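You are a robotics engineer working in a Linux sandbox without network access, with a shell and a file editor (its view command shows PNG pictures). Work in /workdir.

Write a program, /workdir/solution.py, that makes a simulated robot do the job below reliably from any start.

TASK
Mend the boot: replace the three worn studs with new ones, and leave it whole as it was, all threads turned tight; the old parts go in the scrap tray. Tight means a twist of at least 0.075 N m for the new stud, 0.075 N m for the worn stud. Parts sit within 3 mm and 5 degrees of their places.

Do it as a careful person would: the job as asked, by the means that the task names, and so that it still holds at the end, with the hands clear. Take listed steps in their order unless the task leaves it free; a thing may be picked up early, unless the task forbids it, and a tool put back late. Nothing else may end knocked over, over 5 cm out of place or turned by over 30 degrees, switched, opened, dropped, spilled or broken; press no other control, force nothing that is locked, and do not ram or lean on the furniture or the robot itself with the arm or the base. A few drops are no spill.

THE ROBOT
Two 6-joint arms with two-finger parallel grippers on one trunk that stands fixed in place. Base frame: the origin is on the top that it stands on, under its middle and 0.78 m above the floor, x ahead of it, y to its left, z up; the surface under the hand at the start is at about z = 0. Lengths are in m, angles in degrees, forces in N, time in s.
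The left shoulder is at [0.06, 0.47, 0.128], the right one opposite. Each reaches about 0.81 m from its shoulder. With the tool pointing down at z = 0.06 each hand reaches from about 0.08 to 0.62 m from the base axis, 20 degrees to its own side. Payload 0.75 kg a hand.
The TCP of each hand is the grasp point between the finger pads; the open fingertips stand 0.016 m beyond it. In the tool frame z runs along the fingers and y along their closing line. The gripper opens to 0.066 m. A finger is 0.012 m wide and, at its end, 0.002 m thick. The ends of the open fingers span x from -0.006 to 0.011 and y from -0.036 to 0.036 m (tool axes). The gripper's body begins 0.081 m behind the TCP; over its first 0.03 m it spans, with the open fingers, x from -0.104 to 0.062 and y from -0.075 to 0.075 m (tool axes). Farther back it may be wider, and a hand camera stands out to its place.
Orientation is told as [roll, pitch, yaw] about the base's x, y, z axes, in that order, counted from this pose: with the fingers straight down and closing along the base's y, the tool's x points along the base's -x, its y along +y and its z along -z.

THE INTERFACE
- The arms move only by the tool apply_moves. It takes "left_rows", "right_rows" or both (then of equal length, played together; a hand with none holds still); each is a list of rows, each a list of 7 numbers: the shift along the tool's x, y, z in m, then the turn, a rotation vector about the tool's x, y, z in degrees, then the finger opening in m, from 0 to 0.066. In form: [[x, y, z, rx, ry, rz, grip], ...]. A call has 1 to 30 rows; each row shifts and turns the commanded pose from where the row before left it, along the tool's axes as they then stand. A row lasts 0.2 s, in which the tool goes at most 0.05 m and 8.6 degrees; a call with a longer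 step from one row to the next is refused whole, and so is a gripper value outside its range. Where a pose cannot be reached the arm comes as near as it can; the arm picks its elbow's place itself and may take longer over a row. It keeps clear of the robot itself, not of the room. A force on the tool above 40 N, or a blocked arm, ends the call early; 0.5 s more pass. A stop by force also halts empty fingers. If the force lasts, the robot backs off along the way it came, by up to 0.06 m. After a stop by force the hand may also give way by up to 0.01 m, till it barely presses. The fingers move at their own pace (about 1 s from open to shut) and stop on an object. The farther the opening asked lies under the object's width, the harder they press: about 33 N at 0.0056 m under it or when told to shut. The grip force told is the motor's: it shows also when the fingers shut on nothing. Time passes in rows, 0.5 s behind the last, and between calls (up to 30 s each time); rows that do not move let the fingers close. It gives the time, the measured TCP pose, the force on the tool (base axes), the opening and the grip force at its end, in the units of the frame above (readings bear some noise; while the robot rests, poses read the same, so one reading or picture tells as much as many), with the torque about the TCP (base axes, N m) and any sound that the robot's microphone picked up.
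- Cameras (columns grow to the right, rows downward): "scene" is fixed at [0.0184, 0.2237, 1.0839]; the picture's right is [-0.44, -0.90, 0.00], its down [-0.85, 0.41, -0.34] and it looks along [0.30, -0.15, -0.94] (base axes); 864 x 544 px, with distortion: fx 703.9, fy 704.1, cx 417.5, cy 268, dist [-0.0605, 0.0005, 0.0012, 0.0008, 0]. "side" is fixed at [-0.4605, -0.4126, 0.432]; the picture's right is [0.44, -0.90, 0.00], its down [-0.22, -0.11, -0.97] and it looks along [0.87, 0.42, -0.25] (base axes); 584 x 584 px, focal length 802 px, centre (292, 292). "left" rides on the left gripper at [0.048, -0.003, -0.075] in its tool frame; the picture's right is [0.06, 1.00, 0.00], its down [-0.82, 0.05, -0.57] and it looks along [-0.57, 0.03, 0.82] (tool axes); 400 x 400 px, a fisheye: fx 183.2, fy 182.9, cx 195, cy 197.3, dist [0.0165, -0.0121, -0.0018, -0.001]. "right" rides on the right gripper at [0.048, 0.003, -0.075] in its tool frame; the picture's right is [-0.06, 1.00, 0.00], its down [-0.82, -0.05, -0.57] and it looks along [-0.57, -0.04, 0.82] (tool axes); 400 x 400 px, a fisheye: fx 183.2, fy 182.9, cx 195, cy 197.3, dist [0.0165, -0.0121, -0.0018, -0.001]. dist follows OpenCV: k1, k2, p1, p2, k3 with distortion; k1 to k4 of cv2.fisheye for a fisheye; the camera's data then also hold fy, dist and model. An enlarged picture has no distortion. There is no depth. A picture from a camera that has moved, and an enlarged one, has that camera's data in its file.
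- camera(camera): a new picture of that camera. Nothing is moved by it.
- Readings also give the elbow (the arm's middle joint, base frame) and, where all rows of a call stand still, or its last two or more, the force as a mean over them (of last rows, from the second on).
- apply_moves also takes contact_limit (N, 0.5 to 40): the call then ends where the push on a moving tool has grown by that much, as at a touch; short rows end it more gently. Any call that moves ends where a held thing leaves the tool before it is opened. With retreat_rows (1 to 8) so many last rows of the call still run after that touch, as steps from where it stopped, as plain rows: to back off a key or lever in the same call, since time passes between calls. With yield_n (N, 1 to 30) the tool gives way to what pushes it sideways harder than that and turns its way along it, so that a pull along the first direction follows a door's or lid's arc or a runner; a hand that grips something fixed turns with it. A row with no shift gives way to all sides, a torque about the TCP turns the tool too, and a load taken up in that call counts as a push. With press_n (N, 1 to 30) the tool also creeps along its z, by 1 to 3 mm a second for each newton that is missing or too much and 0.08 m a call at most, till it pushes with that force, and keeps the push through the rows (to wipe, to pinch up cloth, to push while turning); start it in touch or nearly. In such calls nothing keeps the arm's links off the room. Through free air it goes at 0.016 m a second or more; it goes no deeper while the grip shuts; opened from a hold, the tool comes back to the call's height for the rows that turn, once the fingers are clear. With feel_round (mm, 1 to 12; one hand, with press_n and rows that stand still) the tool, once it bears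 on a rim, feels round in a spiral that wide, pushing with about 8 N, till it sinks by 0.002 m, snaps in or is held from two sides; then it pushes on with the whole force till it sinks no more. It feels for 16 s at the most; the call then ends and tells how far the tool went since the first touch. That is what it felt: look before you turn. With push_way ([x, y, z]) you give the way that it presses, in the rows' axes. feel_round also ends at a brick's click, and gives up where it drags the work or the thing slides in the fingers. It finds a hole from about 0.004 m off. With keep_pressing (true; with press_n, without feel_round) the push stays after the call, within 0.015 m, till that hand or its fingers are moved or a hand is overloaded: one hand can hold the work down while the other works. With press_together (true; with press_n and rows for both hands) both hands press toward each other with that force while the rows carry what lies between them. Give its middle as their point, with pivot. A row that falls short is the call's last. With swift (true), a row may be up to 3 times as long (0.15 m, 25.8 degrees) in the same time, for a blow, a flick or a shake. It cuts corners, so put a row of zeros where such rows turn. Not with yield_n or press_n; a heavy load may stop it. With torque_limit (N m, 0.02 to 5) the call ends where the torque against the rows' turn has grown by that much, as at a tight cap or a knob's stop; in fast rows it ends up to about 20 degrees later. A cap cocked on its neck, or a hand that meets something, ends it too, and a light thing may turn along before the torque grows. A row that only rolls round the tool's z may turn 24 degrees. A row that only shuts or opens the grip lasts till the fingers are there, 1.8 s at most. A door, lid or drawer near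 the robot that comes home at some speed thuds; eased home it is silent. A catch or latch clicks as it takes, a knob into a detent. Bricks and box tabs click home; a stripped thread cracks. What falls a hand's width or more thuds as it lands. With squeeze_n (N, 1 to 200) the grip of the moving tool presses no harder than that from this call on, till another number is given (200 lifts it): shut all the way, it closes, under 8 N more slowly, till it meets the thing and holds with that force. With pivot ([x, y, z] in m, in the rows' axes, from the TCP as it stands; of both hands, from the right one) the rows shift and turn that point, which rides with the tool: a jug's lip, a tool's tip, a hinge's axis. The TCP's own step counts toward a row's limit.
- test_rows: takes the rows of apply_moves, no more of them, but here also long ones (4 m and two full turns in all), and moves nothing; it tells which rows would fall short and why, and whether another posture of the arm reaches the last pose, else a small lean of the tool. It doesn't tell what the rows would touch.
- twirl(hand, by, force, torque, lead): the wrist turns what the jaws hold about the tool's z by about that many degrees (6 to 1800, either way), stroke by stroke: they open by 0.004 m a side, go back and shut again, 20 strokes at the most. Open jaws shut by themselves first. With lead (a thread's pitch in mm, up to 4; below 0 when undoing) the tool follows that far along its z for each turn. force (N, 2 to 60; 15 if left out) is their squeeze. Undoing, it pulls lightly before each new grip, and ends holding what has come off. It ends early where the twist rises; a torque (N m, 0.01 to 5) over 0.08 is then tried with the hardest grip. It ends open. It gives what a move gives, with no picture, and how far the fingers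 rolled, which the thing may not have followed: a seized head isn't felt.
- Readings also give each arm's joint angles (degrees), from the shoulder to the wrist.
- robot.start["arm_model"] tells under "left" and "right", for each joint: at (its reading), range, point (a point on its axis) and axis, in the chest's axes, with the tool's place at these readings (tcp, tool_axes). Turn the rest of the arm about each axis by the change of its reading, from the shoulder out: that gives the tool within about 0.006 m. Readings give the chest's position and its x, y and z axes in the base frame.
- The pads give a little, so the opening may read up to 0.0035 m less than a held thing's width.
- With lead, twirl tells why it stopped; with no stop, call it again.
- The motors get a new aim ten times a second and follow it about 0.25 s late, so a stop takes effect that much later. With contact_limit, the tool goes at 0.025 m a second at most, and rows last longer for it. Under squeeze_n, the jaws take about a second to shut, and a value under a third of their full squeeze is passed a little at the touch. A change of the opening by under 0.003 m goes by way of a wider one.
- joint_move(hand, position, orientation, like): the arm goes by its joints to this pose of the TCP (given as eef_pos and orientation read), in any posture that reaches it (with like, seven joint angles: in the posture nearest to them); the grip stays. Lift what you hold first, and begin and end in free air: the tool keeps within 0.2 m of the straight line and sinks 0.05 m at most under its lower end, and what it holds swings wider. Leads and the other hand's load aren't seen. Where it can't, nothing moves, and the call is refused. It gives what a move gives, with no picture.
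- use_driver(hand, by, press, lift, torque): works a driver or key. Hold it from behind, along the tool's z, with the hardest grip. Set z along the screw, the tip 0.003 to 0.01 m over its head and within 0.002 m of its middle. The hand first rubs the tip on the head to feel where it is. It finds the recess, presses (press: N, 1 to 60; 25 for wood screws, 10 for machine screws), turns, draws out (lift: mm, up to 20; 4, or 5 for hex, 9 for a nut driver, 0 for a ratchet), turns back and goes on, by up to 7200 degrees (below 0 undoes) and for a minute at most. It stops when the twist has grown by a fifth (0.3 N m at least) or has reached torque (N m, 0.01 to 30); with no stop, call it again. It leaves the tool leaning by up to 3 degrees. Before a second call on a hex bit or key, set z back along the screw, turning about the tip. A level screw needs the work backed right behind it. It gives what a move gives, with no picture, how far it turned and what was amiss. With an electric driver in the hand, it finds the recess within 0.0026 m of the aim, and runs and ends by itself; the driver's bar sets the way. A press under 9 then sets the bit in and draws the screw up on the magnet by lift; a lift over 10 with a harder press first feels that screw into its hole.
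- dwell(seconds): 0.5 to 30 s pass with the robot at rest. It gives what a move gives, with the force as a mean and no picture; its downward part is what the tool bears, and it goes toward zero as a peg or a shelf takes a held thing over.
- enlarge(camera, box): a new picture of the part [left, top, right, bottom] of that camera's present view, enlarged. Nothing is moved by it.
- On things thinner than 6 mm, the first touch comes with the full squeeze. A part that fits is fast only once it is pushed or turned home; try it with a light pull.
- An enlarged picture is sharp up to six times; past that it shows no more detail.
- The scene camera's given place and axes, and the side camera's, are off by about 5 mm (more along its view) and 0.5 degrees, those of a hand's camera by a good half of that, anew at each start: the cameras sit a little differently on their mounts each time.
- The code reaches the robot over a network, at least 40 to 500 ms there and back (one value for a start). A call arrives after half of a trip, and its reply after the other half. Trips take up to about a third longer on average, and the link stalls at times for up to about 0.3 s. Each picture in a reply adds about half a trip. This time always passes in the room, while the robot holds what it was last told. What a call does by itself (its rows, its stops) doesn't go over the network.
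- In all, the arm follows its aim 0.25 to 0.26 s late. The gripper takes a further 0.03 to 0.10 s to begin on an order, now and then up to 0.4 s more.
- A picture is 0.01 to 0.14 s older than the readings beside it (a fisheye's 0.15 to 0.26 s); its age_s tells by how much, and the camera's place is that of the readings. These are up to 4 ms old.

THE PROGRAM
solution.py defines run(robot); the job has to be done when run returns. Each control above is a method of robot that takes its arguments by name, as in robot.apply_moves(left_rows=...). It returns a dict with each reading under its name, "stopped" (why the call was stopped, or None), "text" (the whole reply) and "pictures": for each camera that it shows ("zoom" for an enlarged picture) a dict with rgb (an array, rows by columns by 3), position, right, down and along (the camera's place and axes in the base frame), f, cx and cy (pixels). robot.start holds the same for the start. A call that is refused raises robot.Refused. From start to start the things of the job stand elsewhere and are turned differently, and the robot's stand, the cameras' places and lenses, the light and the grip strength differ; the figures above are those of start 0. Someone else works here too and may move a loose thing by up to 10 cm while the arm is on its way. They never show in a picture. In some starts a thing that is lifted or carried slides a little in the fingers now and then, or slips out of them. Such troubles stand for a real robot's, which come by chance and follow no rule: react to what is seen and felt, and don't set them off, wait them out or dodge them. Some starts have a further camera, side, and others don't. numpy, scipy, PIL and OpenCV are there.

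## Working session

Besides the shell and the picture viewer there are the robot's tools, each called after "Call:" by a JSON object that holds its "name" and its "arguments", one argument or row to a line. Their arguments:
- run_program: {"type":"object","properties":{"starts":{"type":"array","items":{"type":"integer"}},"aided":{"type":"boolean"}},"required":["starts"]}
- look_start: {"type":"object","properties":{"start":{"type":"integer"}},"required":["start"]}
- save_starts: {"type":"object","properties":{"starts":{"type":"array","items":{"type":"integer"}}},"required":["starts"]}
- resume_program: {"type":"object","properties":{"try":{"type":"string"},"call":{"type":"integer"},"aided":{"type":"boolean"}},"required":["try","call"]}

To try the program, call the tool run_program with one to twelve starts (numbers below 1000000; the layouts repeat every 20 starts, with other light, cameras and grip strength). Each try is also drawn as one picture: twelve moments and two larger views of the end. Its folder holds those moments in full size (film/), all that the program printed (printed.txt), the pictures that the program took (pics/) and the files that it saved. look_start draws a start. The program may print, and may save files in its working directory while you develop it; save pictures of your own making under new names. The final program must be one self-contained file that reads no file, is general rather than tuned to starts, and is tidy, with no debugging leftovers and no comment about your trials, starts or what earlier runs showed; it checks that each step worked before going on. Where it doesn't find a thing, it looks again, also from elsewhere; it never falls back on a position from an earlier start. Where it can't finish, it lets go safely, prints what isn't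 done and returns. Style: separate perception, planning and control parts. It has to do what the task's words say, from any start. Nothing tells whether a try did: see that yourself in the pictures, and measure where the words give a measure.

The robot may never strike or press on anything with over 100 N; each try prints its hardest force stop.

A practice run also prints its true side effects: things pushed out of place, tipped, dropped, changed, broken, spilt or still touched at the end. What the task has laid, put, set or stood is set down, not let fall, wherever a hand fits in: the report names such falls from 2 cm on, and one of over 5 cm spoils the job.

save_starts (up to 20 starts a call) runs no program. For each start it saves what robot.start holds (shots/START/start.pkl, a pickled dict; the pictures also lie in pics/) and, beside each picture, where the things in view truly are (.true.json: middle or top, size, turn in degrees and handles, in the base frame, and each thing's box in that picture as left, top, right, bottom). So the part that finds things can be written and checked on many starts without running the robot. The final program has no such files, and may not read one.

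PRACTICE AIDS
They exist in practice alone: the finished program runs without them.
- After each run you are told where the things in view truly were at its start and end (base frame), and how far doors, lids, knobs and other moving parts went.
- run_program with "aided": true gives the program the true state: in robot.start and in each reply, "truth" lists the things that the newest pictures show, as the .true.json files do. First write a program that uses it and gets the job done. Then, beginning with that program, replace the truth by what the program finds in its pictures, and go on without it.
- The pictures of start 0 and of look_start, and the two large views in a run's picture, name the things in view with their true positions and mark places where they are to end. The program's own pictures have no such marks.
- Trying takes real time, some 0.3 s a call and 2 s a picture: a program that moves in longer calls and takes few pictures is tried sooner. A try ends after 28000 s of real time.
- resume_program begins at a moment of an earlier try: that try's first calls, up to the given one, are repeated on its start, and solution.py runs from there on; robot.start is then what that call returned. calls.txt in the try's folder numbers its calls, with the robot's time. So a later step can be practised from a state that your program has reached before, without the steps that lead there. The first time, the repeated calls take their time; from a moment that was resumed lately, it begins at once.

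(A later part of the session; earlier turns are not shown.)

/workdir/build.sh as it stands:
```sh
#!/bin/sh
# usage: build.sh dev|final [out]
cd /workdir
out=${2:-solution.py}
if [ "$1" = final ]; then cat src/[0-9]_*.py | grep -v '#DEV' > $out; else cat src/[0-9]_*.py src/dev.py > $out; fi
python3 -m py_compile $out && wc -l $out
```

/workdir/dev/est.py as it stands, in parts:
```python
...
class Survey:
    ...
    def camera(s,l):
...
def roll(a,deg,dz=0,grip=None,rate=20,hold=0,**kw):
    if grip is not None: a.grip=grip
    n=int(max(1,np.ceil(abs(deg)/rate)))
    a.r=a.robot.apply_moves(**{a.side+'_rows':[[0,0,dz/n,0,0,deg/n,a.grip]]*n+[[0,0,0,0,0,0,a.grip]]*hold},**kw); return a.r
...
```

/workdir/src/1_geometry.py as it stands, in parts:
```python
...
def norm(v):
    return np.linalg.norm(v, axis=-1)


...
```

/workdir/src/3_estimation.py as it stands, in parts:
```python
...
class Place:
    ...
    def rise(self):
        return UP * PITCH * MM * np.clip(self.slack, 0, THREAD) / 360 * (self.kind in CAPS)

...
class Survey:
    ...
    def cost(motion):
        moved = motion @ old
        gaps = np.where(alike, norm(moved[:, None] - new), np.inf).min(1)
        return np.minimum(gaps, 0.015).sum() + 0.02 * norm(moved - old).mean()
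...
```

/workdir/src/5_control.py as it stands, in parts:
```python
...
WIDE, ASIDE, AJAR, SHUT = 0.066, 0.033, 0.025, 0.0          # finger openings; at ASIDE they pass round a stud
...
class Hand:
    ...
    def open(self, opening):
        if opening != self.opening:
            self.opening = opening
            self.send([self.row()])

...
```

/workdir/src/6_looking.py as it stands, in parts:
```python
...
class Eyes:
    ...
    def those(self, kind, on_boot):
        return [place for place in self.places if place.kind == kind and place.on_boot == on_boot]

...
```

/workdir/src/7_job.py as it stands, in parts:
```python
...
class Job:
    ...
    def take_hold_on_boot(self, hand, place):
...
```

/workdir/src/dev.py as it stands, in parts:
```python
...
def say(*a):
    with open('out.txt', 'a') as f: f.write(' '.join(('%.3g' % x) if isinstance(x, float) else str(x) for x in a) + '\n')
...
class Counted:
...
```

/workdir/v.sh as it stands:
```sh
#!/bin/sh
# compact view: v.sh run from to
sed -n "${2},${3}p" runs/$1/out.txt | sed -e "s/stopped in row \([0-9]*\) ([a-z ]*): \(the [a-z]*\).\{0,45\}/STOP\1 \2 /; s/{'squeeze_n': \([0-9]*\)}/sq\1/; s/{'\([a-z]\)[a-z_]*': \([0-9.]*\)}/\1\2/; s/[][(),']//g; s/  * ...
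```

```bash
cd /workdir && cat > solution.py <<'E'
def run(robot):
    r = robot.start
    print(r["stopped"])
    for k in ("t", "left_eef_pos", "left_orientation", "left_contact_force", "left_grip_width", "left_joint angles"):
        print(k, r[k])
    print([(t["name"], t["centre"], t["tilt"]) for t in robot.camera(camera="left").get("truth", []) if t["name"] == "new stud"])
E
grep -n "put in" runs/033_start7871/out.txt; n=$(grep -n "put in" runs/033_start7871/out.txt | tail -1 | cut -d: -f1); sh v.sh 033_start7871 $n $((n+85)) | grep -v "aim\|close-up\|MOVED\|LOOK\|held" | cut -c1-130
```

```text
224:=== put in left [362.5 140.9 135.1]
548:=== put in right [352.4 -50.9 137.5]
883:=== put in left [413.   10.2 138.6]
=== put in left 413. 10.2 138.6
 #465 t890 l n18 251.5 193.2 211.5 L11.1 w-109 el99 g15.4 F -1.4 1.3 -1.5 Tz 0.01 new 0.252 0.191 0.215 179.0 2 
 #466 t891 l n3 251.5 193.5 211.6 L11.0 w-54 el99 g15.4 F -2.5 2.2 -2.1 Tz 0.02 new 0.252 0.193 0.215 125.0 9 
 #467 t894 l n13 410.9 6.4 204.5 L18.0 w-61 el40 g15.5 F 5. -6.9 3.7 Tz 0.00 new 0.411 0.004 0.205 126.0 26 
 #472 t898 l n5 410.8 6.4 209.5 L18.3 w-156 el40 g15.5 F -2.2 4.8 -1.7 Tz -0.01 new 0.412 0.003 0.208 -138.0 9 
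 #473 t900 l n5 414.3 11.5 177.2 L15.2 w-155 el41 g15.5 F 6.4 -6.7 3.4 Tz 0.02 new 0.415 0.008 0.176 -137.0 3 
 #478 t904 l n6 411.8 11.5 161.3 L12.3 w-155 el39 g15.5 F 5.9 -6.5 2.6 Tz 0.03 new 0.413 0.008 0.161 -138.0 1 
 #479 t906 l n5 413.5 13.2 159.6 L12.0 w-155 el39 g15.5 F -6.2 6.9 -3.7 Tz -0.02 new 0.415 0.01 0.159 -137.0 1 
 settle 1 -0.1 -0.5 -1.9 0.659
 #480 t908 l n6 413.7 12.2 158.8 L12.2 w-155 el40 g15.5 F 1.2 -1.6 1.8 Tz 0.00 new 0.415 0.009 0.158 -137.0 1 
 lag 0.381 0.0183
 #481 t910 l n6 412.7 13.2 156.7 L11.7 w-155 el40 g15.5 F -5.3 6.5 -4.5 Tz -0.01 new 0.414 0.01 0.156 -137.0 1 
 lag -0.524 0.158
 #482 t912 l n6 412.8 13. 156.8 L11.7 w-155 el40 g15.5 F 1.9 -1.9 0.6 Tz -0.02 new 0.414 0.01 0.156 -137.0 1 
 lag 0.77 0.372
 #483 t914 l n6 413.5 12.3 155.4 L11.9 w-155 el40 g15.5 F 2.9 -5.5 2.2 Tz -0.02 new 0.414 0.009 0.155 -137.0 1 
 lag 0.576 -0.288
 #484 t916 l n6 413. 12.2 155.2 L11.8 w-155 el40 g15.5 F 2.8 -2.7 1. Tz 0.04 new 0.414 0.009 0.154 -137.0 0 
 lag 1.56 -0.778
 #485 t918 l n6 412.9 12.4 154.7 L11.8 w-155 el40 g15.5 F -4.4 5.1 -2.9 Tz -0.03 new 0.414 0.009 0.154 -137.0 0 
 lag 2.25 0.285
 #486 t920 l n6 412.9 12.4 154.6 L11.9 w-155 el41 g15.5 F 7.8 -9. 8.9 Tz 0.00 new 0.414 0.009 0.154 -137.0 0 
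 lag 3.35 -0.139
 #487 t922 l n6 412.9 12.4 154.6 L12.0 w-155 el41 g15.5 F 5.2 -7.1 4.4 Tz -0.02 new 0.414 0.009 0.154 -137.0 0 
 lag 4.56 1.29
 #488 t924 l n6 412.8 12.5 154.6 L11.9 w-155 el41 g15.5 F -2.6 2.3 -3.8 Tz 0.01 new 0.414 0.009 0.154 -137.0 0 
 lag 5.75 -1.66
 #489 t925 l n6 412.9 12.5 154.6 L11.9 w-155 el41 g15.5 F 1.6 -3.3 5.7 Tz -0.02 new 0.414 0.009 0.154 -137.0 0 
 lag 6.95 3.95
 touched -0.4 -0. -0.1
 at mouth -0.5 0.1 -0.6 -0.7 -1. 0. 
 #490 t929 l n12 415. 11.5 155.2 L12.7 w-65 el41 g14.7 F 4.2 -3.7 2.7 Tz 0.05 new 0.414 0.009 0.153 133.0 0 
 slack 2.07e+03
 #491 t930 l n1 sq200 415. 11.5 155.2 L12.7 w-65 el41 g14.7 F 3.1 -3.2 4.4 Tz 0.03 new 0.414 0.009 0.153 133.0 0 
 #492 t932 l n9 415. 11.5 155.4 L12.3 w-65 el40 g14.7 F -5.2 6.3 -4.8 Tz 0.02 new 0.414 0.009 0.153 133.0 0 
 pull 0.146 -0.191
 #493 t934 l n6 415. 11.6 155.4 L12.3 w-65 el40 g14.7 F -8.9 9.4 -9.1 Tz -0.04 new 0.414 0.009 0.153 133.0 0 
 pull 0.154 -2.19
 #494 t936 l n7 415.1 11.5 155.4 L12.1 w-65 el40 g14.7 F 0.4 -0.3 0.9 Tz 0.03 new 0.414 0.009 0.153 132.0 0 
 pull 0.152 0.914
 #495 t938 l n5 415.1 11.5 155.4 L12.6 w-65 el41 g14.7 F -3.2 3.7 -1.5 Tz 0.01 new 0.414 0.009 0.153 133.0 0 
 #496 t939 l n1 413.4 13.7 155.1 L11.9 w-65 el41 g32.7 F -7.7 9.9 -4.5 Tz 0.03 
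 #497 t940 l n3 413.4 13.3 152.4 L11.9 w-125 el41 g32.7 F 0.6 -1.7 1.1 Tz 0.01 
 #498 t942 l n4 412.6 8.6 148.7 L11.6 w-126 el42 g32.7 F -2.5 3.2 -1.4 Tz -0.03 
 #499 t944 l n4 413.9 11.1 145.2 L11.3 w-127 el42 g32.7 F -5.1 6.2 -2.9 Tz -0.01 
 #500 t945 l n4 413.8 10. 146.6 L11.5 w-127 el42 g32.7 F -4.3 5.5 -3.4 Tz -0.00 
 settle 2 0.1 0.5 0.6 0.405
 #501 t947 l n1 sq20 413.9 9.9 147.4 L11.6 w-127 el42 g16.7 F -0.3 1.1 1.2 Tz 0.02 new 0.414 0.009 0.153 134.0 0 
 gripped 0.202 16.7
 #502 t952 l n13 t0.07 413.8 10.3 146.9 L11.3 w150 el42 g16.3 F -5.1 5.6 0.6 Tz 0.00 new 0.414 0.009 0.153 -145.0 0 
 slack 1.79e+03
 #503 t953 l n1 413.9 10.2 147.1 L11.4 w150 el42 g33.1 F -3.1 2.7 -2.4 Tz 0.03 
 #504 t957 l n14 414.4 9.2 146.1 L11.7 w-149 el42 g33.1 F 4.7 -7.5 3.2 Tz 0.02 
 #505 t958 l n4 414.9 10.7 146.3 L11.4 w-151 el42 g33.1 F -4.8 5.2 -3.8 Tz -0.02 
```

Call:
{"name": "resume_program", "arguments": {
  "try": "032_start7871",
  "call": 481,
  "aided": true
}}

```text
start 7871: the program ran to its end; ended at 932 s after 1 calls; force stops 0; side effects: none; picture: runs/034_start7871/film.png
truly, at the start (base frame, m): new stud middle [0.405, 0.135, 0.148], turned 180.0 degrees; new stud middle [0.255, 0.19, 0.032], turned 180.0 degrees; new stud middle [0.255, 0.143, 0.032], turned 180.0 degrees; new stud middle [0.35, 0.009, 0.148], turned 180.0 degrees; new stud middle [0.412, -0.051, 0.148], turned 180.0 degrees; new stud middle [0.255, 0.096, 0.032], turned 180.0 degrees; worn stud middle [0.36, 0.135, 0.145], turned 180.0 degrees; worn stud middle [0.414, 0.009, 0.145], turned 180.0 degrees; worn stud middle [0.352, -0.051, 0.145], turned 180.0 degrees; scrap tray top [0.268, -0.09, 0.016], turned 180.0 degrees; black football boot middle [0.383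, 0.029, 0.078], turned 180.0 degrees; scrap tray middle [0.268, -0.09, 0.023], turned 180.0 degrees; iron last middle [0.33, 0.03, 0.051], turned 180.0 degrees; spray bottle trigger middle [0.616, 0.362, 0.225], turned to -0.0 degrees (shut 0.0, open 20.0); loafer middle [0.36, -0.32, 0.042], turned 0.0 degrees; sponge middle [0.29, 0.4, 0.016]
truly, at the end (base frame, m): new stud middle [0.404, 0.137, 0.148], turned 180.0 degrees; new stud middle [0.255, 0.192, 0.032], turned -180.0 degrees; new stud middle [0.359, 0.137, 0.148], turned 50.0 degrees; new stud middle [0.35, 0.011, 0.148], turned -180.0 degrees; new stud middle [0.412, -0.049, 0.148], turned 180.0 degrees; new stud middle [0.352, -0.049, 0.148], turned -160.0 degrees; worn stud middle [0.263, -0.063, 0.026], turned 112.0 degrees; worn stud middle [0.414, 0.011, 0.145], turned 180.0 degrees; worn stud middle [0.267, -0.122, 0.026], turned -60.0 degrees; scrap tray top [0.274, -0.093, 0.016], turned -179.0 degrees; black football boot middle [0.383, 0.032, 0.078], turned 180.0 degrees; iron last middle [0.33, 0.032, 0.051], turned 180.0 degrees; scrap tray middle [0.274, -0.093, 0.023], turned -179.0 degrees; loafer middle [0.36, -0.44, 0.042], turned 0.0 degrees; loafer middle [0.36, -0.32, 0.042], turned 0.0 degrees; middle drawer of the bench middle [0.19, 0.05, -0.127], slid to 0.0 (shut 0.0, open 0.36)
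truly, parts that move: spray bottle trigger turns from 0 (shut) to 20 (open) degrees: -0 at the start, -0 to -0 on the way, -0 at the end; middle drawer of the bench slides from 0 (shut) to 360 (open) mm: 0 at the start, 0 to 0 on the way, 0 at the end
None
t 931.1
left_eef_pos [0.3824, 0.0013, 0.1641]
left_orientation [2.4, 14.2, 92.2]
left_contact_force [-3.5, 4.8, -3.6]
left_grip_width 0.0
left_joint angles [51.9, 39.0, 0.0, 44.5, 10.3, 86.4, 144.0]
[('new stud', [0.404, 0.137, 0.148], 0), ('new stud', [0.255, 0.192, 0.032], 0), ('new stud', [0.359, 0.137, 0.148], 0), ('new stud', [0.35, 0.011, 0.148], 0), ('new stud', [0.412, -0.049, 0.148], 0), ('new stud', [0.352, -0.049, 0.148], 0)]
```

```bash
cd /workdir && python3 - <<'E'
import glob,re,numpy as np
free=[];stall=[];last=[]
for f in sorted(glob.glob('runs/02[3-9]*/out.txt')+glob.glob('runs/03[13]*/out.txt')):
    L=open(f).read().split('\n'); cur=[]
    for i,l in enumerate(L):
        m=re.match(r'\s+#(\d+) t\d+ \w n\d+ .*?\[\s*([-\d.]+)\s+([-\d.]+)\s+([-\d.]+)\s*\].*F \[([^]]*)\]',l)
        if m:
            z=float(m.group(4)); F=np.array(m.group(5).split(),float)
            nxt=[x for x in L[i+1:i+4] if not x.strip().startswith(('aim','MOVED'))]
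            if cur and not (nxt and nxt[0].strip().startswith('lag')):
                c=np.array(cur); k=c[:,0]-c[-1,0]>1.0
                free+=list(c[k,1]); stall+=list(c[:-1][~k[:-1],1]); last.append((c[-1,1],c[-2,1] if len(c)>1 else 0)); cur=[]
        if l.strip().startswith('lag'): cur.append((z,np.linalg.norm(F)*np.sign(F[2])))
for n,a in (('free',free),('stalled',stall),('last',[x[0] for x in last])): print(n,len(a),np.percentile(a,[0,1,50,90,99,100]).round(1).tolist())
print([(round(a),round(b)) for a,b in sorted(last,reverse=True)[:10]])
E
sh build.sh dev && cat >> solution.py <<'E'


def run(robot):
    robot = Counted(robot)
    job = Job(robot)
    job.run()
    for place in job.fitted + [p for p in job.eyes.those("new", True) if p not in job.fitted][:1]:
        hand = min(job.hands, key=lambda hand: job.cost(hand, place))
        job.take_hold_on_boot(hand, place)
        say("=== undo", "fitted" if place in job.fitted else "untouched")
        for _ in range(7):
            hand.roll(-1.5, rest=2)
        say("(end)")
        hand.open(ASIDE)
        hand.rise(job.travel_height)
E
```

```text
free 2175 [-14.6, -11.1, -1.6, 5.1, 9.2, 12.1]
stalled 1130 [-13.8, -9.3, 2.8, 9.2, 14.7, 20.0]
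last 407 [-12.5, -7.7, 6.1, 11.4, 17.9, 22.8]
[(23, -3), (21, -1), (21, -3), (19, -5), (18, -2), (16, -6), (16, -6), (16, 5), (15, -2), (14, 1)]
2014 solution.py
```

Call:
{"name": "run_program", "arguments": {
  "starts": [7871,1240],
  "aided": true
}}

```text
start 7871: the program ran to its end; ended at 1213 s after 654 calls; force stops 0; side effects: none; picture: runs/035_start7871/film.png
truly, at the start (base frame, m): new stud middle [0.405, 0.135, 0.148], turned 180.0 degrees; new stud middle [0.255, 0.19, 0.032], turned 180.0 degrees; new stud middle [0.255, 0.143, 0.032], turned 180.0 degrees; new stud middle [0.35, 0.009, 0.148], turned 180.0 degrees; new stud middle [0.412, -0.051, 0.148], turned 180.0 degrees; new stud middle [0.255, 0.096, 0.032], turned 180.0 degrees; worn stud middle [0.36, 0.135, 0.145], turned 180.0 degrees; worn stud middle [0.414, 0.009, 0.145], turned 180.0 degrees; worn stud middle [0.352, -0.051, 0.145], turned 180.0 degrees; scrap tray top [0.268, -0.09, 0.016], turned 180.0 degrees; black football boot middle [0.383, 0.029, 0.078], turned 180.0 degrees; scrap tray middle [0.268, -0.09, 0.023], turned 180.0 degrees; iron last middle [0.33, 0.03, 0.051], turned 180.0 degrees; spray bottle trigger middle [0.616, 0.362, 0.225], turned to -0.0 degrees (shut 0.0, open 20.0); loafer middle [0.36, -0.32, 0.042], turned 0.0 degrees; sponge middle [0.29, 0.4, 0.016]
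truly, at the end (base frame, m): new stud middle [0.405, 0.135, 0.148], turned -180.0 degrees; new stud middle [0.414, 0.009, 0.148], turned -136.0 degrees; new stud middle [0.36, 0.135, 0.148], turned 101.0 degrees; new stud middle [0.35, 0.009, 0.148], turned -180.0 degrees; new stud middle [0.412, -0.051, 0.148], turned -170.0 degrees; new stud middle [0.352, -0.051, 0.148], turned -142.0 degrees; worn stud middle [0.259, -0.058, 0.026], turned 109.0 degrees; worn stud middle [0.262, -0.083, 0.024], turned 124.0 degrees; worn stud middle [0.26, -0.118, 0.026], turned -60.0 degrees; scrap tray top [0.268, -0.09, 0.016], turned -180.0 degrees; black football boot middle [0.384, 0.03, 0.078], turned -180.0 degrees; iron last middle [0.33, 0.03, 0.051], turned -180.0 degrees; scrap tray middle [0.268, -0.09, 0.023], turned -180.0 degrees; sponge middle [0.29, 0.4, 0.016]; loafer middle [0.36, -0.32, 0.042], turned 0.0 degrees; spray bottle trigger middle [0.616, 0.362, 0.225], turned to -0.0 degrees (shut 0.0, open 20.0)
truly, parts that move: spray bottle trigger turns from 0 (shut) to 20 (open) degrees: -0 at the start, -0 to -0 on the way, -0 at the end; middle drawer of the bench slides from 0 (shut) to 360 (open) mm: 0 at the start, 0 to 0 on the way, 0 at the end
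The boot is mended.

start 1240: the program ran to its end; ended at 1207 s after 666 calls; force stops 0; side effects: none; picture: runs/035_start1240/film.png
truly, at the start (base frame, m): new stud middle [0.405, 0.035, 0.148], turned 180.0 degrees; new stud middle [0.255, 0.09, 0.032], turned 180.0 degrees; new stud middle [0.255, 0.043, 0.032], turned 180.0 degrees; new stud middle [0.35, -0.091, 0.148], turned 180.0 degrees; new stud middle [0.412, -0.151, 0.148], turned 180.0 degrees; new stud middle [0.255, -0.004, 0.032], turned 180.0 degrees; worn stud middle [0.36, 0.035, 0.145], turned 180.0 degrees; worn stud middle [0.414, -0.091, 0.145], turned 180.0 degrees; worn stud middle [0.352, -0.151, 0.145], turned 180.0 degrees; scrap tray top [0.268, -0.19, 0.016], turned 180.0 degrees; black football boot middle [0.383, -0.071, 0.078], turned 180.0 degrees; scrap tray middle [0.268, -0.19, 0.023], turned 180.0 degrees; iron last middle [0.33, -0.07, 0.051], turned 180.0 degrees; microfibre cloth middle [0.37, 0.57, 0.006]; sponge middle [0.29, 0.3, 0.016]; nail brush middle [0.45, 0.3, 0.017], turned 10.0 degrees
truly, at the end (base frame, m): new stud middle [0.405, 0.035, 0.148], turned 180.0 degrees; new stud middle [0.36, 0.035, 0.148], turned -145.0 degrees; new stud middle [0.352, -0.151, 0.148], turned -89.0 degrees; new stud middle [0.35, -0.091, 0.148], turned -171.0 degrees; new stud middle [0.412, -0.151, 0.148], turned 180.0 degrees; new stud middle [0.414, -0.091, 0.148], turned -150.0 degrees; worn stud middle [0.281, -0.196, 0.024], turned 25.0 degrees; worn stud middle [0.26, -0.181, 0.026], turned -65.0 degrees; worn stud middle [0.26, -0.219, 0.026], turned -67.0 degrees; scrap tray top [0.268, -0.19, 0.016], turned 180.0 degrees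; black football boot middle [0.384, -0.071, 0.078], turned 180.0 degrees; iron last middle [0.331, -0.07, 0.051], turned 180.0 degrees; scrap tray middle [0.268, -0.19, 0.023], turned 180.0 degrees; microfibre cloth middle [0.37, 0.57, 0.006]; sponge middle [0.29, 0.3, 0.016]; nail brush middle [0.45, 0.3, 0.017], turned 10.0 degrees
truly, parts that move: spray bottle trigger turns from 0 (shut) to 20 (open) degrees: -0 at the start, -0 to -0 on the way, -0 at the end; middle drawer of the bench slides from 0 (shut) to 360 (open) mm: 0 at the start, 0 to 0 on the way, 0 at the end
The boot is mended.
```

```bash
cd /workdir && cp solution_final_032.py solution.py; for d in runs/035_*; do echo $d; awk '/=== undo/{f=1; printf "\n%s: ", $3} /^\(end/{f=0} f&&/#/{ s=$0; sub(/.*Tz /,"",s); gsub(/[][(),]/,"",s); n=split(s,a," "); printf "%s@%s ", a[1], a[n-1]}' $d/out.txt; echo; done
```

```text
runs/035_start1240

fitted: -0.12@-97.0 -0.15@-96.0 -0.15@-95.0 -0.15@-93.0 -0.16@-92.0 -0.17@-90.0 -0.08@-89.0 
fitted: -0.08@-158.0 -0.10@-157.0 -0.21@-156.0 -0.17@-154.0 -0.14@-153.0 -0.14@-152.0 -0.16@-150.0 
fitted: -0.13@-154.0 -0.14@-153.0 -0.14@-151.0 -0.17@-150.0 -0.15@-148.0 -0.15@-147.0 -0.12@-145.0 
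untouched: -0.15@-180.0 -0.15@-179.0 -0.16@-177.0 -0.16@-176.0 -0.18@-174.0 -0.15@-173.0 -0.10@-171.0 
runs/035_start7871

fitted: -0.13@93.0 -0.13@95.0 -0.14@95.0 -0.14@97.0 -0.15@98.0 -0.16@99.0 -0.14@101.0 
fitted: -0.16@-149.0 -0.13@-148.0 -0.14@-147.0 -0.12@-146.0 -0.15@-145.0 -0.14@-143.0 -0.15@-142.0 
fitted: -0.18@-145.0 -0.20@-144.0 -0.19@-142.0 -0.14@-140.0 -0.17@-139.0 -0.20@-137.0 -0.12@-136.0 
untouched: -0.19@-179.0 -0.13@-178.0 -0.12@-177.0 -0.15@-175.0 -0.15@-174.0 -0.10@-172.0 -0.10@-170.0 
```

```bash
cd /workdir && cmp solution.py runs/032_start7871/solution.py && echo "final restored"; for f in $(grep -l "TROUBLE the .* hand met" runs/02[3-9]*/out.txt runs/03*/out.txt); do r=$(basename $(dirname $f)); for n in $(grep -n "TROUBLE the .* hand met" $f | cut -d: -f1); do if ! sed -n "$((n-2)),${n}p" $f | grep -q faked; then echo "== $r"; sh v.sh $r $((n-16)) $n | grep -v "aim\|MOVED\|close-up" | cut -c1-150; sed -n "$((n-1))p" $f | grep -o "stopped.*" | cut -c1-90; fi; done; done
```

```text
final restored
== 027_start16
 gripped -0.241 15.7
 #396 t716 l n8 352.2 50.5 147.2 L0.5 w-28 el56 g15.7 F -0.2 -0.7 1. Tz -0.00 
 slack 2.01e+03
 #397 t717 l n1 352.3 50.5 147.2 L0.5 w-29 el56 g32.8 F 0. 1. 0.7 Tz -0.06 
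 #398 t719 l n8 352.2 50.4 146.5 L0.5 w151 el56 g32.8 F 2.2 -4.1 2. Tz -0.01 
 settle 0 0.2 -0.2 0.8 1.19
 #399 t720 l n1 sq20 352.6 50.2 145.2 L0.5 w151 el56 g15.6 F 2.1 -3.1 1.4 Tz 0.00 
 gripped -2.14 15.6
 #400 t724 l n14 352.6 50.5 145.7 L0.5 w-149 el56 g15.6 F 1.7 -3.6 2.2 Tz 0.03 
 slack 2.31e+03
 #401 t725 l n1 sq200 352.6 50.5 145.7 L0.5 w-150 el56 g15.7 F -1.7 2.4 -0.3 Tz -0.04 
 #402 t727 l n8 354.2 48.4 147.4 L1.1 w-150 el56 g15.7 F 4.4 -5.2 2.3 Tz 0.02 
 pull 1.69 -0.94
=== scrap left
 #403 t729 l n9 352.6 48.4 147.9 L0.9 w-150 el56 g15.7 F 2.5 -3.6 1.8 Tz 0.00 STOP2 the force 
TROUBLE the left hand met something
stopped in row 2 (left hand): the force on the tool passed its limit a [] 
```

Call:
{"name": "run_program", "arguments": {
  "starts": [14481,15603,16725,17846,18969,20092,21215,22338],
  "aided": false
}}

```text
start 14481: the program ran to its end; ended at 998 s after 557 calls; force stops 0; side effects: none; picture: runs/036_start14481/film.png
truly, at the start (base frame, m): new stud middle [0.405, 0.135, 0.148], turned 180.0 degrees; new stud middle [0.255, 0.19, 0.032], turned 180.0 degrees; new stud middle [0.255, 0.143, 0.032], turned 180.0 degrees; new stud middle [0.35, 0.009, 0.148], turned 180.0 degrees; new stud middle [0.412, -0.051, 0.148], turned 180.0 degrees; new stud middle [0.255, 0.096, 0.032], turned 180.0 degrees; worn stud middle [0.36, 0.135, 0.145], turned 180.0 degrees; worn stud middle [0.414, 0.009, 0.145], turned 180.0 degrees; worn stud middle [0.352, -0.051, 0.145], turned 180.0 degrees; scrap tray top [0.268, -0.09, 0.016], turned 180.0 degrees; black football boot middle [0.383, 0.029, 0.078], turned 180.0 degrees; scrap tray middle [0.268, -0.09, 0.023], turned 180.0 degrees; iron last middle [0.33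, 0.03, 0.051], turned 180.0 degrees; loafer middle [0.36, -0.32, 0.042], turned 0.0 degrees; sponge middle [0.29, 0.4, 0.016]
truly, at the end (base frame, m): new stud middle [0.405, 0.135, 0.148], turned -180.0 degrees; new stud middle [0.414, 0.009, 0.148], turned -152.0 degrees; new stud middle [0.36, 0.135, 0.148], turned 92.0 degrees; new stud middle [0.35, 0.009, 0.148], turned 180.0 degrees; new stud middle [0.412, -0.051, 0.148], turned -180.0 degrees; new stud middle [0.352, -0.051, 0.148], turned -165.0 degrees; worn stud middle [0.258, -0.067, 0.026], turned 110.0 degrees; worn stud middle [0.281, -0.076, 0.024], turned -179.0 degrees; worn stud middle [0.259, -0.119, 0.026], turned -60.0 degrees; scrap tray top [0.268, -0.09, 0.016], turned -180.0 degrees; loafer middle [0.36, -0.44, 0.042], turned 0.0 degrees; sponge middle [0.29, 0.4, 0.016]; loafer middle [0.36, -0.32, 0.042], turned 0.0 degrees; nail brush middle [0.45, 0.4, 0.017], turned 10.0 degrees; microfibre cloth middle [0.37, 0.67, 0.006]; water jug middle [0.635, 0.52, 0.09], turned -70.0 degrees
The boot is mended.

start 15603: the program ran to its end; ended at 1064 s after 610 calls; force stops 0; side effects: none; picture: runs/036_start15603/film.png
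truly, at the start (base frame, m): new stud middle [0.405, 0.135, 0.148], turned 180.0 degrees; new stud middle [0.255, 0.19, 0.032], turned 180.0 degrees; new stud middle [0.255, 0.143, 0.032], turned 180.0 degrees; new stud middle [0.35, 0.009, 0.148], turned 180.0 degrees; new stud middle [0.412, -0.051, 0.148], turned 180.0 degrees; new stud middle [0.255, 0.096, 0.032], turned 180.0 degrees; worn stud middle [0.36, 0.135, 0.145], turned 180.0 degrees; worn stud middle [0.414, 0.009, 0.145], turned 180.0 degrees; worn stud middle [0.352, -0.051, 0.145], turned 180.0 degrees; scrap tray top [0.268, -0.09, 0.016], turned 180.0 degrees; black football boot middle [0.383, 0.029, 0.078], turned 180.0 degrees; scrap tray middle [0.268, -0.09, 0.023], turned 180.0 degrees; iron last middle [0.33, 0.03, 0.051], turned 180.0 degrees; loafer middle [0.36, -0.32, 0.042], turned 0.0 degrees; sponge middle [0.29, 0.4, 0.016]; spray bottle trigger middle [0.616, 0.362, 0.225], turned to -0.0 degrees (shut 0.0, open 20.0)
truly, at the end (base frame, m): new stud middle [0.405, 0.135, 0.148], turned 180.0 degrees; new stud middle [0.414, 0.009, 0.148], turned -150.0 degrees; new stud middle [0.36, 0.135, 0.148], turned 107.0 degrees; new stud middle [0.35, 0.009, 0.148], turned 180.0 degrees; new stud middle [0.412, -0.051, 0.148], turned -180.0 degrees; new stud middle [0.352, -0.051, 0.148], turned -151.0 degrees; worn stud middle [0.26, -0.076, 0.026], turned 49.0 degrees; worn stud middle [0.274, -0.096, 0.024], turned -11.0 degrees; worn stud middle [0.259, -0.12, 0.026], turned -59.0 degrees; scrap tray top [0.268, -0.09, 0.016], turned 180.0 degrees; loafer middle [0.36, -0.44, 0.042], turned 0.0 degrees; sponge middle [0.29, 0.4, 0.016]; loafer middle [0.36, -0.32, 0.042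], turned 0.0 degrees; nail brush middle [0.45, 0.4, 0.017], turned 10.0 degrees; microfibre cloth middle [0.37, 0.67, 0.006]; water jug middle [0.635, 0.52, 0.09], turned -70.0 degrees
truly, parts that move: spray bottle trigger turns from 0 (shut) to 20 (open) degrees: -0 at the start, -0 to -0 on the way, -0 at the end
The boot is mended.

start 16725: the program ran to its end; ended at 1273 s after 602 calls; force stops 0; side effects: none; picture: runs/036_start16725/film.png
truly, at the start (base frame, m): new stud middle [0.405, 0.135, 0.148], turned 180.0 degrees; new stud middle [0.255, 0.19, 0.032], turned 180.0 degrees; new stud middle [0.255, 0.143, 0.032], turned 180.0 degrees; new stud middle [0.35, 0.009, 0.148], turned 180.0 degrees; new stud middle [0.412, -0.051, 0.148], turned 180.0 degrees; new stud middle [0.255, 0.096, 0.032], turned 180.0 degrees; worn stud middle [0.36, 0.135, 0.145], turned 180.0 degrees; worn stud middle [0.414, 0.009, 0.145], turned 180.0 degrees; worn stud middle [0.352, -0.051, 0.145], turned 180.0 degrees; scrap tray top [0.268, -0.09, 0.016], turned 180.0 degrees; black football boot middle [0.383, 0.029, 0.078], turned 180.0 degrees; scrap tray middle [0.268, -0.09, 0.023], turned 180.0 degrees; iron last middle [0.33, 0.03, 0.051], turned 180.0 degrees; loafer middle [0.36, -0.32, 0.042], turned 0.0 degrees; sponge middle [0.29, 0.4, 0.016]; nail brush middle [0.45, 0.4, 0.017], turned 10.0 degrees
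truly, at the end (base frame, m): new stud middle [0.405, 0.135, 0.148], turned -180.0 degrees; new stud middle [0.414, 0.009, 0.148], turned -152.0 degrees; new stud middle [0.36, 0.135, 0.148], turned 92.0 degrees; new stud middle [0.35, 0.009, 0.148], turned -180.0 degrees; new stud middle [0.412, -0.051, 0.148], turned -180.0 degrees; new stud middle [0.352, -0.051, 0.148], turned -165.0 degrees; worn stud middle [0.246, -0.059, 0.024], turned 49.0 degrees; worn stud middle [0.279, -0.085, 0.024], turned 134.0 degrees; worn stud middle [0.258, -0.12, 0.026], turned -60.0 degrees; scrap tray top [0.268, -0.09, 0.016], turned -180.0 degrees; loafer middle [0.36, -0.44, 0.042], turned 0.0 degrees; sponge middle [0.29, 0.4, 0.016]; loafer middle [0.36, -0.32, 0.042], turned 0.0 degrees; nail brush middle [0.45, 0.4, 0.017], turned 10.0 degrees; microfibre cloth middle [0.37, 0.67, 0.006]; water jug middle [0.635, 0.52, 0.09], turned -70.0 degrees
truly, parts that move: spray bottle trigger turns from 0 (shut) to 20 (open) degrees: -0 at the start, -0 to -0 on the way, -0 at the end
Looking over the bench again: the fingers did not find a stud's flats
The boot is mended.

start 17846: the program ran to its end; ended at 1100 s after 542 calls; force stops 0; side effects: none; picture: runs/036_start17846/film.png
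truly, at the start (base frame, m): new stud middle [0.405, 0.035, 0.148], turned 180.0 degrees; new stud middle [0.255, 0.09, 0.032], turned 180.0 degrees; new stud middle [0.255, 0.043, 0.032], turned 180.0 degrees; new stud middle [0.35, -0.091, 0.148], turned 180.0 degrees; new stud middle [0.412, -0.151, 0.148], turned 180.0 degrees; new stud middle [0.255, -0.004, 0.032], turned 180.0 degrees; worn stud middle [0.36, 0.035, 0.145], turned 180.0 degrees; worn stud middle [0.414, -0.091, 0.145], turned 180.0 degrees; worn stud middle [0.352, -0.151, 0.145], turned 180.0 degrees; scrap tray top [0.268, -0.19, 0.016], turned 180.0 degrees; black football boot middle [0.383, -0.071, 0.078], turned 180.0 degrees; scrap tray middle [0.268, -0.19, 0.023], turned 180.0 degrees; iron last middle [0.33, -0.07, 0.051], turned 180.0 degrees; microfibre cloth middle [0.37, 0.57, 0.006]; sponge middle [0.29, 0.3, 0.016]; loafer middle [0.36, -0.42, 0.042], turned 0.0 degrees
truly, at the end (base frame, m): new stud middle [0.405, 0.035, 0.148], turned 180.0 degrees; new stud middle [0.36, 0.035, 0.148], turned 175.0 degrees; new stud middle [0.353, -0.151, 0.148], turned -94.0 degrees; new stud middle [0.351, -0.091, 0.148], turned 180.0 degrees; new stud middle [0.413, -0.151, 0.148], turned 180.0 degrees; new stud middle [0.415, -0.091, 0.148], turned -173.0 degrees; worn stud middle [0.283, -0.2, 0.024], turned 26.0 degrees; worn stud middle [0.259, -0.179, 0.026], turned -95.0 degrees; worn stud middle [0.26, -0.216, 0.026], turned -68.0 degrees; scrap tray top [0.269, -0.189, 0.016], turned 180.0 degrees; loafer middle [0.36, -0.42, 0.042], turned 0.0 degrees; loafer middle [0.36, -0.54, 0.042], turned 0.0 degrees; microfibre cloth middle [0.37, 0.57, 0.006]; sponge middle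 [0.29, 0.3, 0.016]; nail brush middle [0.45, 0.3, 0.017], turned 10.0 degrees; spray bottle trigger middle [0.616, 0.262, 0.225], turned to -0.0 degrees (shut 0.0, open 20.0)
truly, parts that move: spray bottle trigger turns from 0 (shut) to 20 (open) degrees: -0 at the start, -0 to -0 on the way, -0 at the end
The boot is mended.

start 18969: the program ran to its end; ended at 932 s after 538 calls; force stops 0; side effects: none; picture: runs/036_start18969/film.png
truly, at the start (base frame, m): new stud middle [0.405, 0.035, 0.148], turned 180.0 degrees; new stud middle [0.255, 0.09, 0.032], turned 180.0 degrees; new stud middle [0.255, 0.043, 0.032], turned 180.0 degrees; new stud middle [0.35, -0.091, 0.148], turned 180.0 degrees; new stud middle [0.412, -0.151, 0.148], turned 180.0 degrees; new stud middle [0.255, -0.004, 0.032], turned 180.0 degrees; worn stud middle [0.36, 0.035, 0.145], turned 180.0 degrees; worn stud middle [0.414, -0.091, 0.145], turned 180.0 degrees; worn stud middle [0.352, -0.151, 0.145], turned 180.0 degrees; scrap tray top [0.268, -0.19, 0.016], turned 180.0 degrees; black football boot middle [0.383, -0.071, 0.078], turned 180.0 degrees; scrap tray middle [0.268, -0.19, 0.023], turned 180.0 degrees; iron last middle [0.33, -0.07, 0.051], turned 180.0 degrees; sponge middle [0.29, 0.3, 0.016]; spray bottle trigger middle [0.616, 0.262, 0.225], turned to -0.0 degrees (shut 0.0, open 20.0); nail brush middle [0.45, 0.3, 0.017], turned 10.0 degrees
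truly, at the end (base frame, m): new stud middle [0.405, 0.035, 0.148], turned 180.0 degrees; new stud middle [0.36, 0.035, 0.148], turned -156.0 degrees; new stud middle [0.415, -0.091, 0.148], turned -113.0 degrees; new stud middle [0.351, -0.091, 0.148], turned 180.0 degrees; new stud middle [0.412, -0.151, 0.148], turned 180.0 degrees; new stud middle [0.352, -0.151, 0.148], turned -158.0 degrees; worn stud middle [0.279, -0.162, 0.024], turned 37.0 degrees; worn stud middle [0.26, -0.188, 0.026], turned -66.0 degrees; worn stud middle [0.26, -0.22, 0.026], turned -66.0 degrees; scrap tray top [0.269, -0.189, 0.016], turned 180.0 degrees; loafer middle [0.36, -0.42, 0.042], turned 0.0 degrees; loafer middle [0.36, -0.54, 0.042], turned 0.0 degrees; microfibre cloth middle [0.37, 0.57, 0.006]; sponge middle [0.29, 0.3, 0.016]; nail brush middle [0.45, 0.3, 0.017], turned 10.0 degrees; spray bottle trigger middle [0.616, 0.262, 0.225], turned to -0.0 degrees (shut 0.0, open 20.0)
truly, parts that move: spray bottle trigger turns from 0 (shut) to 20 (open) degrees: -0 at the start, -0 to -0 on the way, -0 at the end
The boot is mended.

start 20092: the program ran to its end; ended at 1190 s after 577 calls; force stops 0; side effects: none; picture: runs/036_start20092/film.png
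truly, at the start (base frame, m): new stud middle [0.405, 0.135, 0.148], turned 180.0 degrees; new stud middle [0.255, 0.19, 0.032], turned 180.0 degrees; new stud middle [0.255, 0.143, 0.032], turned 180.0 degrees; new stud middle [0.35, 0.009, 0.148], turned 180.0 degrees; new stud middle [0.412, -0.051, 0.148], turned 180.0 degrees; new stud middle [0.255, 0.096, 0.032], turned 180.0 degrees; worn stud middle [0.36, 0.135, 0.145], turned 180.0 degrees; worn stud middle [0.414, 0.009, 0.145], turned 180.0 degrees; worn stud middle [0.352, -0.051, 0.145], turned 180.0 degrees; scrap tray top [0.268, -0.09, 0.016], turned 180.0 degrees; black football boot middle [0.383, 0.029, 0.078], turned 180.0 degrees; scrap tray middle [0.268, -0.09, 0.023], turned 180.0 degrees; iron last middle [0.33, 0.03, 0.051], turned 180.0 degrees; sponge middle [0.29, 0.4, 0.016]; loafer middle [0.36, -0.32, 0.042], turned 0.0 degrees; spray bottle trigger middle [0.616, 0.362, 0.225], turned to -0.0 degrees (shut 0.0, open 20.0)
truly, at the end (base frame, m): new stud middle [0.405, 0.135, 0.148], turned -180.0 degrees; new stud middle [0.414, 0.009, 0.148], turned -149.0 degrees; new stud middle [0.36, 0.135, 0.148], turned 96.0 degrees; new stud middle [0.35, 0.009, 0.148], turned 180.0 degrees; new stud middle [0.412, -0.051, 0.148], turned 180.0 degrees; new stud middle [0.352, -0.051, 0.148], turned -164.0 degrees; worn stud middle [0.262, -0.089, 0.026], turned 50.0 degrees; worn stud middle [0.269, -0.058, 0.026], turned 23.0 degrees; worn stud middle [0.262, -0.118, 0.026], turned -60.0 degrees; scrap tray top [0.268, -0.089, 0.016], turned -180.0 degrees; loafer middle [0.36, -0.44, 0.042], turned 0.0 degrees; sponge middle [0.29, 0.4, 0.016]; loafer middle [0.36, -0.32, 0.042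], turned 0.0 degrees; nail brush middle [0.45, 0.4, 0.017], turned 10.0 degrees; spray bottle trigger middle [0.616, 0.362, 0.225], turned to -0.0 degrees (shut 0.0, open 20.0); microfibre cloth middle [0.37, 0.67, 0.006]
truly, parts that move: spray bottle trigger turns from 0 (shut) to 20 (open) degrees: -0 at the start, -0 to -0 on the way, -0 at the end; right drawer of the bench slides from 0 (shut) to 360 (open) mm: 0 at the start, 0 to 0 on the way, 0 at the end
The boot is mended.

start 21215: the program ran to its end; ended at 1069 s after 542 calls; force stops 0; side effects: none; picture: runs/036_start21215/film.png
truly, at the start (base frame, m): new stud middle [0.405, 0.135, 0.148], turned 180.0 degrees; new stud middle [0.255, 0.19, 0.032], turned 180.0 degrees; new stud middle [0.255, 0.143, 0.032], turned 180.0 degrees; new stud middle [0.35, 0.009, 0.148], turned 180.0 degrees; new stud middle [0.412, -0.051, 0.148], turned 180.0 degrees; new stud middle [0.255, 0.096, 0.032], turned 180.0 degrees; worn stud middle [0.36, 0.135, 0.145], turned 180.0 degrees; worn stud middle [0.414, 0.009, 0.145], turned 180.0 degrees; worn stud middle [0.352, -0.051, 0.145], turned 180.0 degrees; scrap tray top [0.268, -0.09, 0.016], turned 180.0 degrees; black football boot middle [0.383, 0.029, 0.078], turned 180.0 degrees; scrap tray middle [0.268, -0.09, 0.023], turned 180.0 degrees; iron last middle [0.33, 0.03, 0.051], turned 180.0 degrees; sponge middle [0.29, 0.4, 0.016]; spray bottle trigger middle [0.616, 0.362, 0.225], turned to -0.0 degrees (shut 0.0, open 20.0); loafer middle [0.36, -0.32, 0.042], turned 0.0 degrees
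truly, at the end (base frame, m): new stud middle [0.404, 0.136, 0.148], turned -180.0 degrees; new stud middle [0.359, 0.135, 0.148], turned -133.0 degrees; new stud middle [0.414, 0.01, 0.148], turned 102.0 degrees; new stud middle [0.35, 0.009, 0.148], turned -180.0 degrees; new stud middle [0.412, -0.05, 0.148], turned -180.0 degrees; new stud middle [0.352, -0.051, 0.148], turned -150.0 degrees; worn stud middle [0.259, -0.055, 0.026], turned 50.0 degrees; worn stud middle [0.273, -0.078, 0.024], turned -172.0 degrees; worn stud middle [0.26, -0.117, 0.026], turned -60.0 degrees; scrap tray top [0.268, -0.09, 0.016], turned -180.0 degrees; loafer middle [0.36, -0.44, 0.042], turned 0.0 degrees; sponge middle [0.29, 0.4, 0.016]; loafer middle [0.36, -0.32, 0.042], turned 0.0 degrees; nail brush middle [0.45, 0.4, 0.017], turned 10.0 degrees; microfibre cloth middle [0.37, 0.67, 0.006]; water jug middle [0.635, 0.52, 0.09], turned -70.0 degrees
truly, parts that move: spray bottle trigger turns from 0 (shut) to 20 (open) degrees: -0 at the start, -0 to -0 on the way, -0 at the end
The boot is mended.

start 22338: the program ran to its end; ended at 944 s after 540 calls; force stops 0; side effects: none; picture: runs/036_start22338/film.png
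truly, at the start (base frame, m): new stud middle [0.405, 0.135, 0.148], turned 180.0 degrees; new stud middle [0.255, 0.19, 0.032], turned 180.0 degrees; new stud middle [0.255, 0.143, 0.032], turned 180.0 degrees; new stud middle [0.35, 0.009, 0.148], turned 180.0 degrees; new stud middle [0.412, -0.051, 0.148], turned 180.0 degrees; new stud middle [0.255, 0.096, 0.032], turned 180.0 degrees; worn stud middle [0.36, 0.135, 0.145], turned 180.0 degrees; worn stud middle [0.414, 0.009, 0.145], turned 180.0 degrees; worn stud middle [0.352, -0.051, 0.145], turned 180.0 degrees; scrap tray top [0.268, -0.09, 0.016], turned 180.0 degrees; black football boot middle [0.383, 0.029, 0.078], turned 180.0 degrees; scrap tray middle [0.268, -0.09, 0.023], turned 180.0 degrees; iron last middle [0.33, 0.03, 0.051], turned 180.0 degrees; sponge middle [0.29, 0.4, 0.016]; spray bottle trigger middle [0.616, 0.362, 0.225], turned to -0.0 degrees (shut 0.0, open 20.0); loafer middle [0.36, -0.32, 0.042], turned 0.0 degrees
truly, at the end (base frame, m): new stud middle [0.404, 0.135, 0.148], turned -180.0 degrees; new stud middle [0.414, 0.009, 0.148], turned -136.0 degrees; new stud middle [0.359, 0.135, 0.148], turned 106.0 degrees; new stud middle [0.35, 0.009, 0.148], turned -180.0 degrees; new stud middle [0.412, -0.051, 0.148], turned 180.0 degrees; new stud middle [0.352, -0.051, 0.148], turned -150.0 degrees; worn stud middle [0.259, -0.057, 0.026], turned 110.0 degrees; worn stud middle [0.26, -0.084, 0.024], turned 125.0 degrees; worn stud middle [0.262, -0.119, 0.026], turned -62.0 degrees; scrap tray top [0.268, -0.09, 0.016], turned -180.0 degrees; loafer middle [0.36, -0.44, 0.042], turned 0.0 degrees; sponge middle [0.29, 0.4, 0.016]; loafer middle [0.36, -0.32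, 0.042], turned 0.0 degrees; nail brush middle [0.45, 0.4, 0.017], turned 10.0 degrees; microfibre cloth middle [0.37, 0.67, 0.006]; water jug middle [0.635, 0.52, 0.09], turned -70.0 degrees
truly, parts that move: spray bottle trigger turns from 0 (shut) to 20 (open) degrees: -0 at the start, -0 to -0 on the way, -0 at the end; right drawer of the bench slides from 0 (shut) to 360 (open) mm: 0 at the start, 0 to 0 on the way, 0 at the end
The boot is mended.
```

```bash
cd /workdir && cmp solution.py solution_final_032.py && echo same && python3 -m py_compile solution.py && wc -l solution.py && ls runs | tail -25 && for d in runs/036_*; do echo "== $d"; ls $d; cat $d/printed.txt | tail -8; done
```

```text
same
1864 solution.py
031_start923
032_start10014
032_start11136
032_start12257
032_start1240
032_start13379
032_start2362
032_start3484
032_start4507
032_start5628
032_start6750
032_start7871
032_start8993
033_start7871
034_start7871
035_start1240
035_start7871
036_start14481
036_start15603
036_start16725
036_start17846
036_start18969
036_start20092
036_start21215
036_start22338
== runs/036_start14481
calls.txt
film
film.png
pics
printed.txt
solution.py
The boot is mended.
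== runs/036_start15603
calls.txt
film
film.png
pics
printed.txt
solution.py
The boot is mended.
== runs/036_start16725
calls.txt
film
film.png
pics
printed.txt
solution.py
Looking over the bench again: the fingers did not find a stud's flats
The boot is mended.
== runs/036_start17846
calls.txt
film
film.png
pics
printed.txt
solution.py
The boot is mended.
== runs/036_start18969
calls.txt
film
film.png
pics
printed.txt
solution.py
The boot is mended.
== runs/036_start20092
calls.txt
film
film.png
pics
printed.txt
solution.py
The boot is mended.
== runs/036_start21215
calls.txt
film
film.png
pics
printed.txt
solution.py
The boot is mended.
== runs/036_start22338
calls.txt
film
film.png
pics
printed.txt
solution.py
The boot is mended.
```

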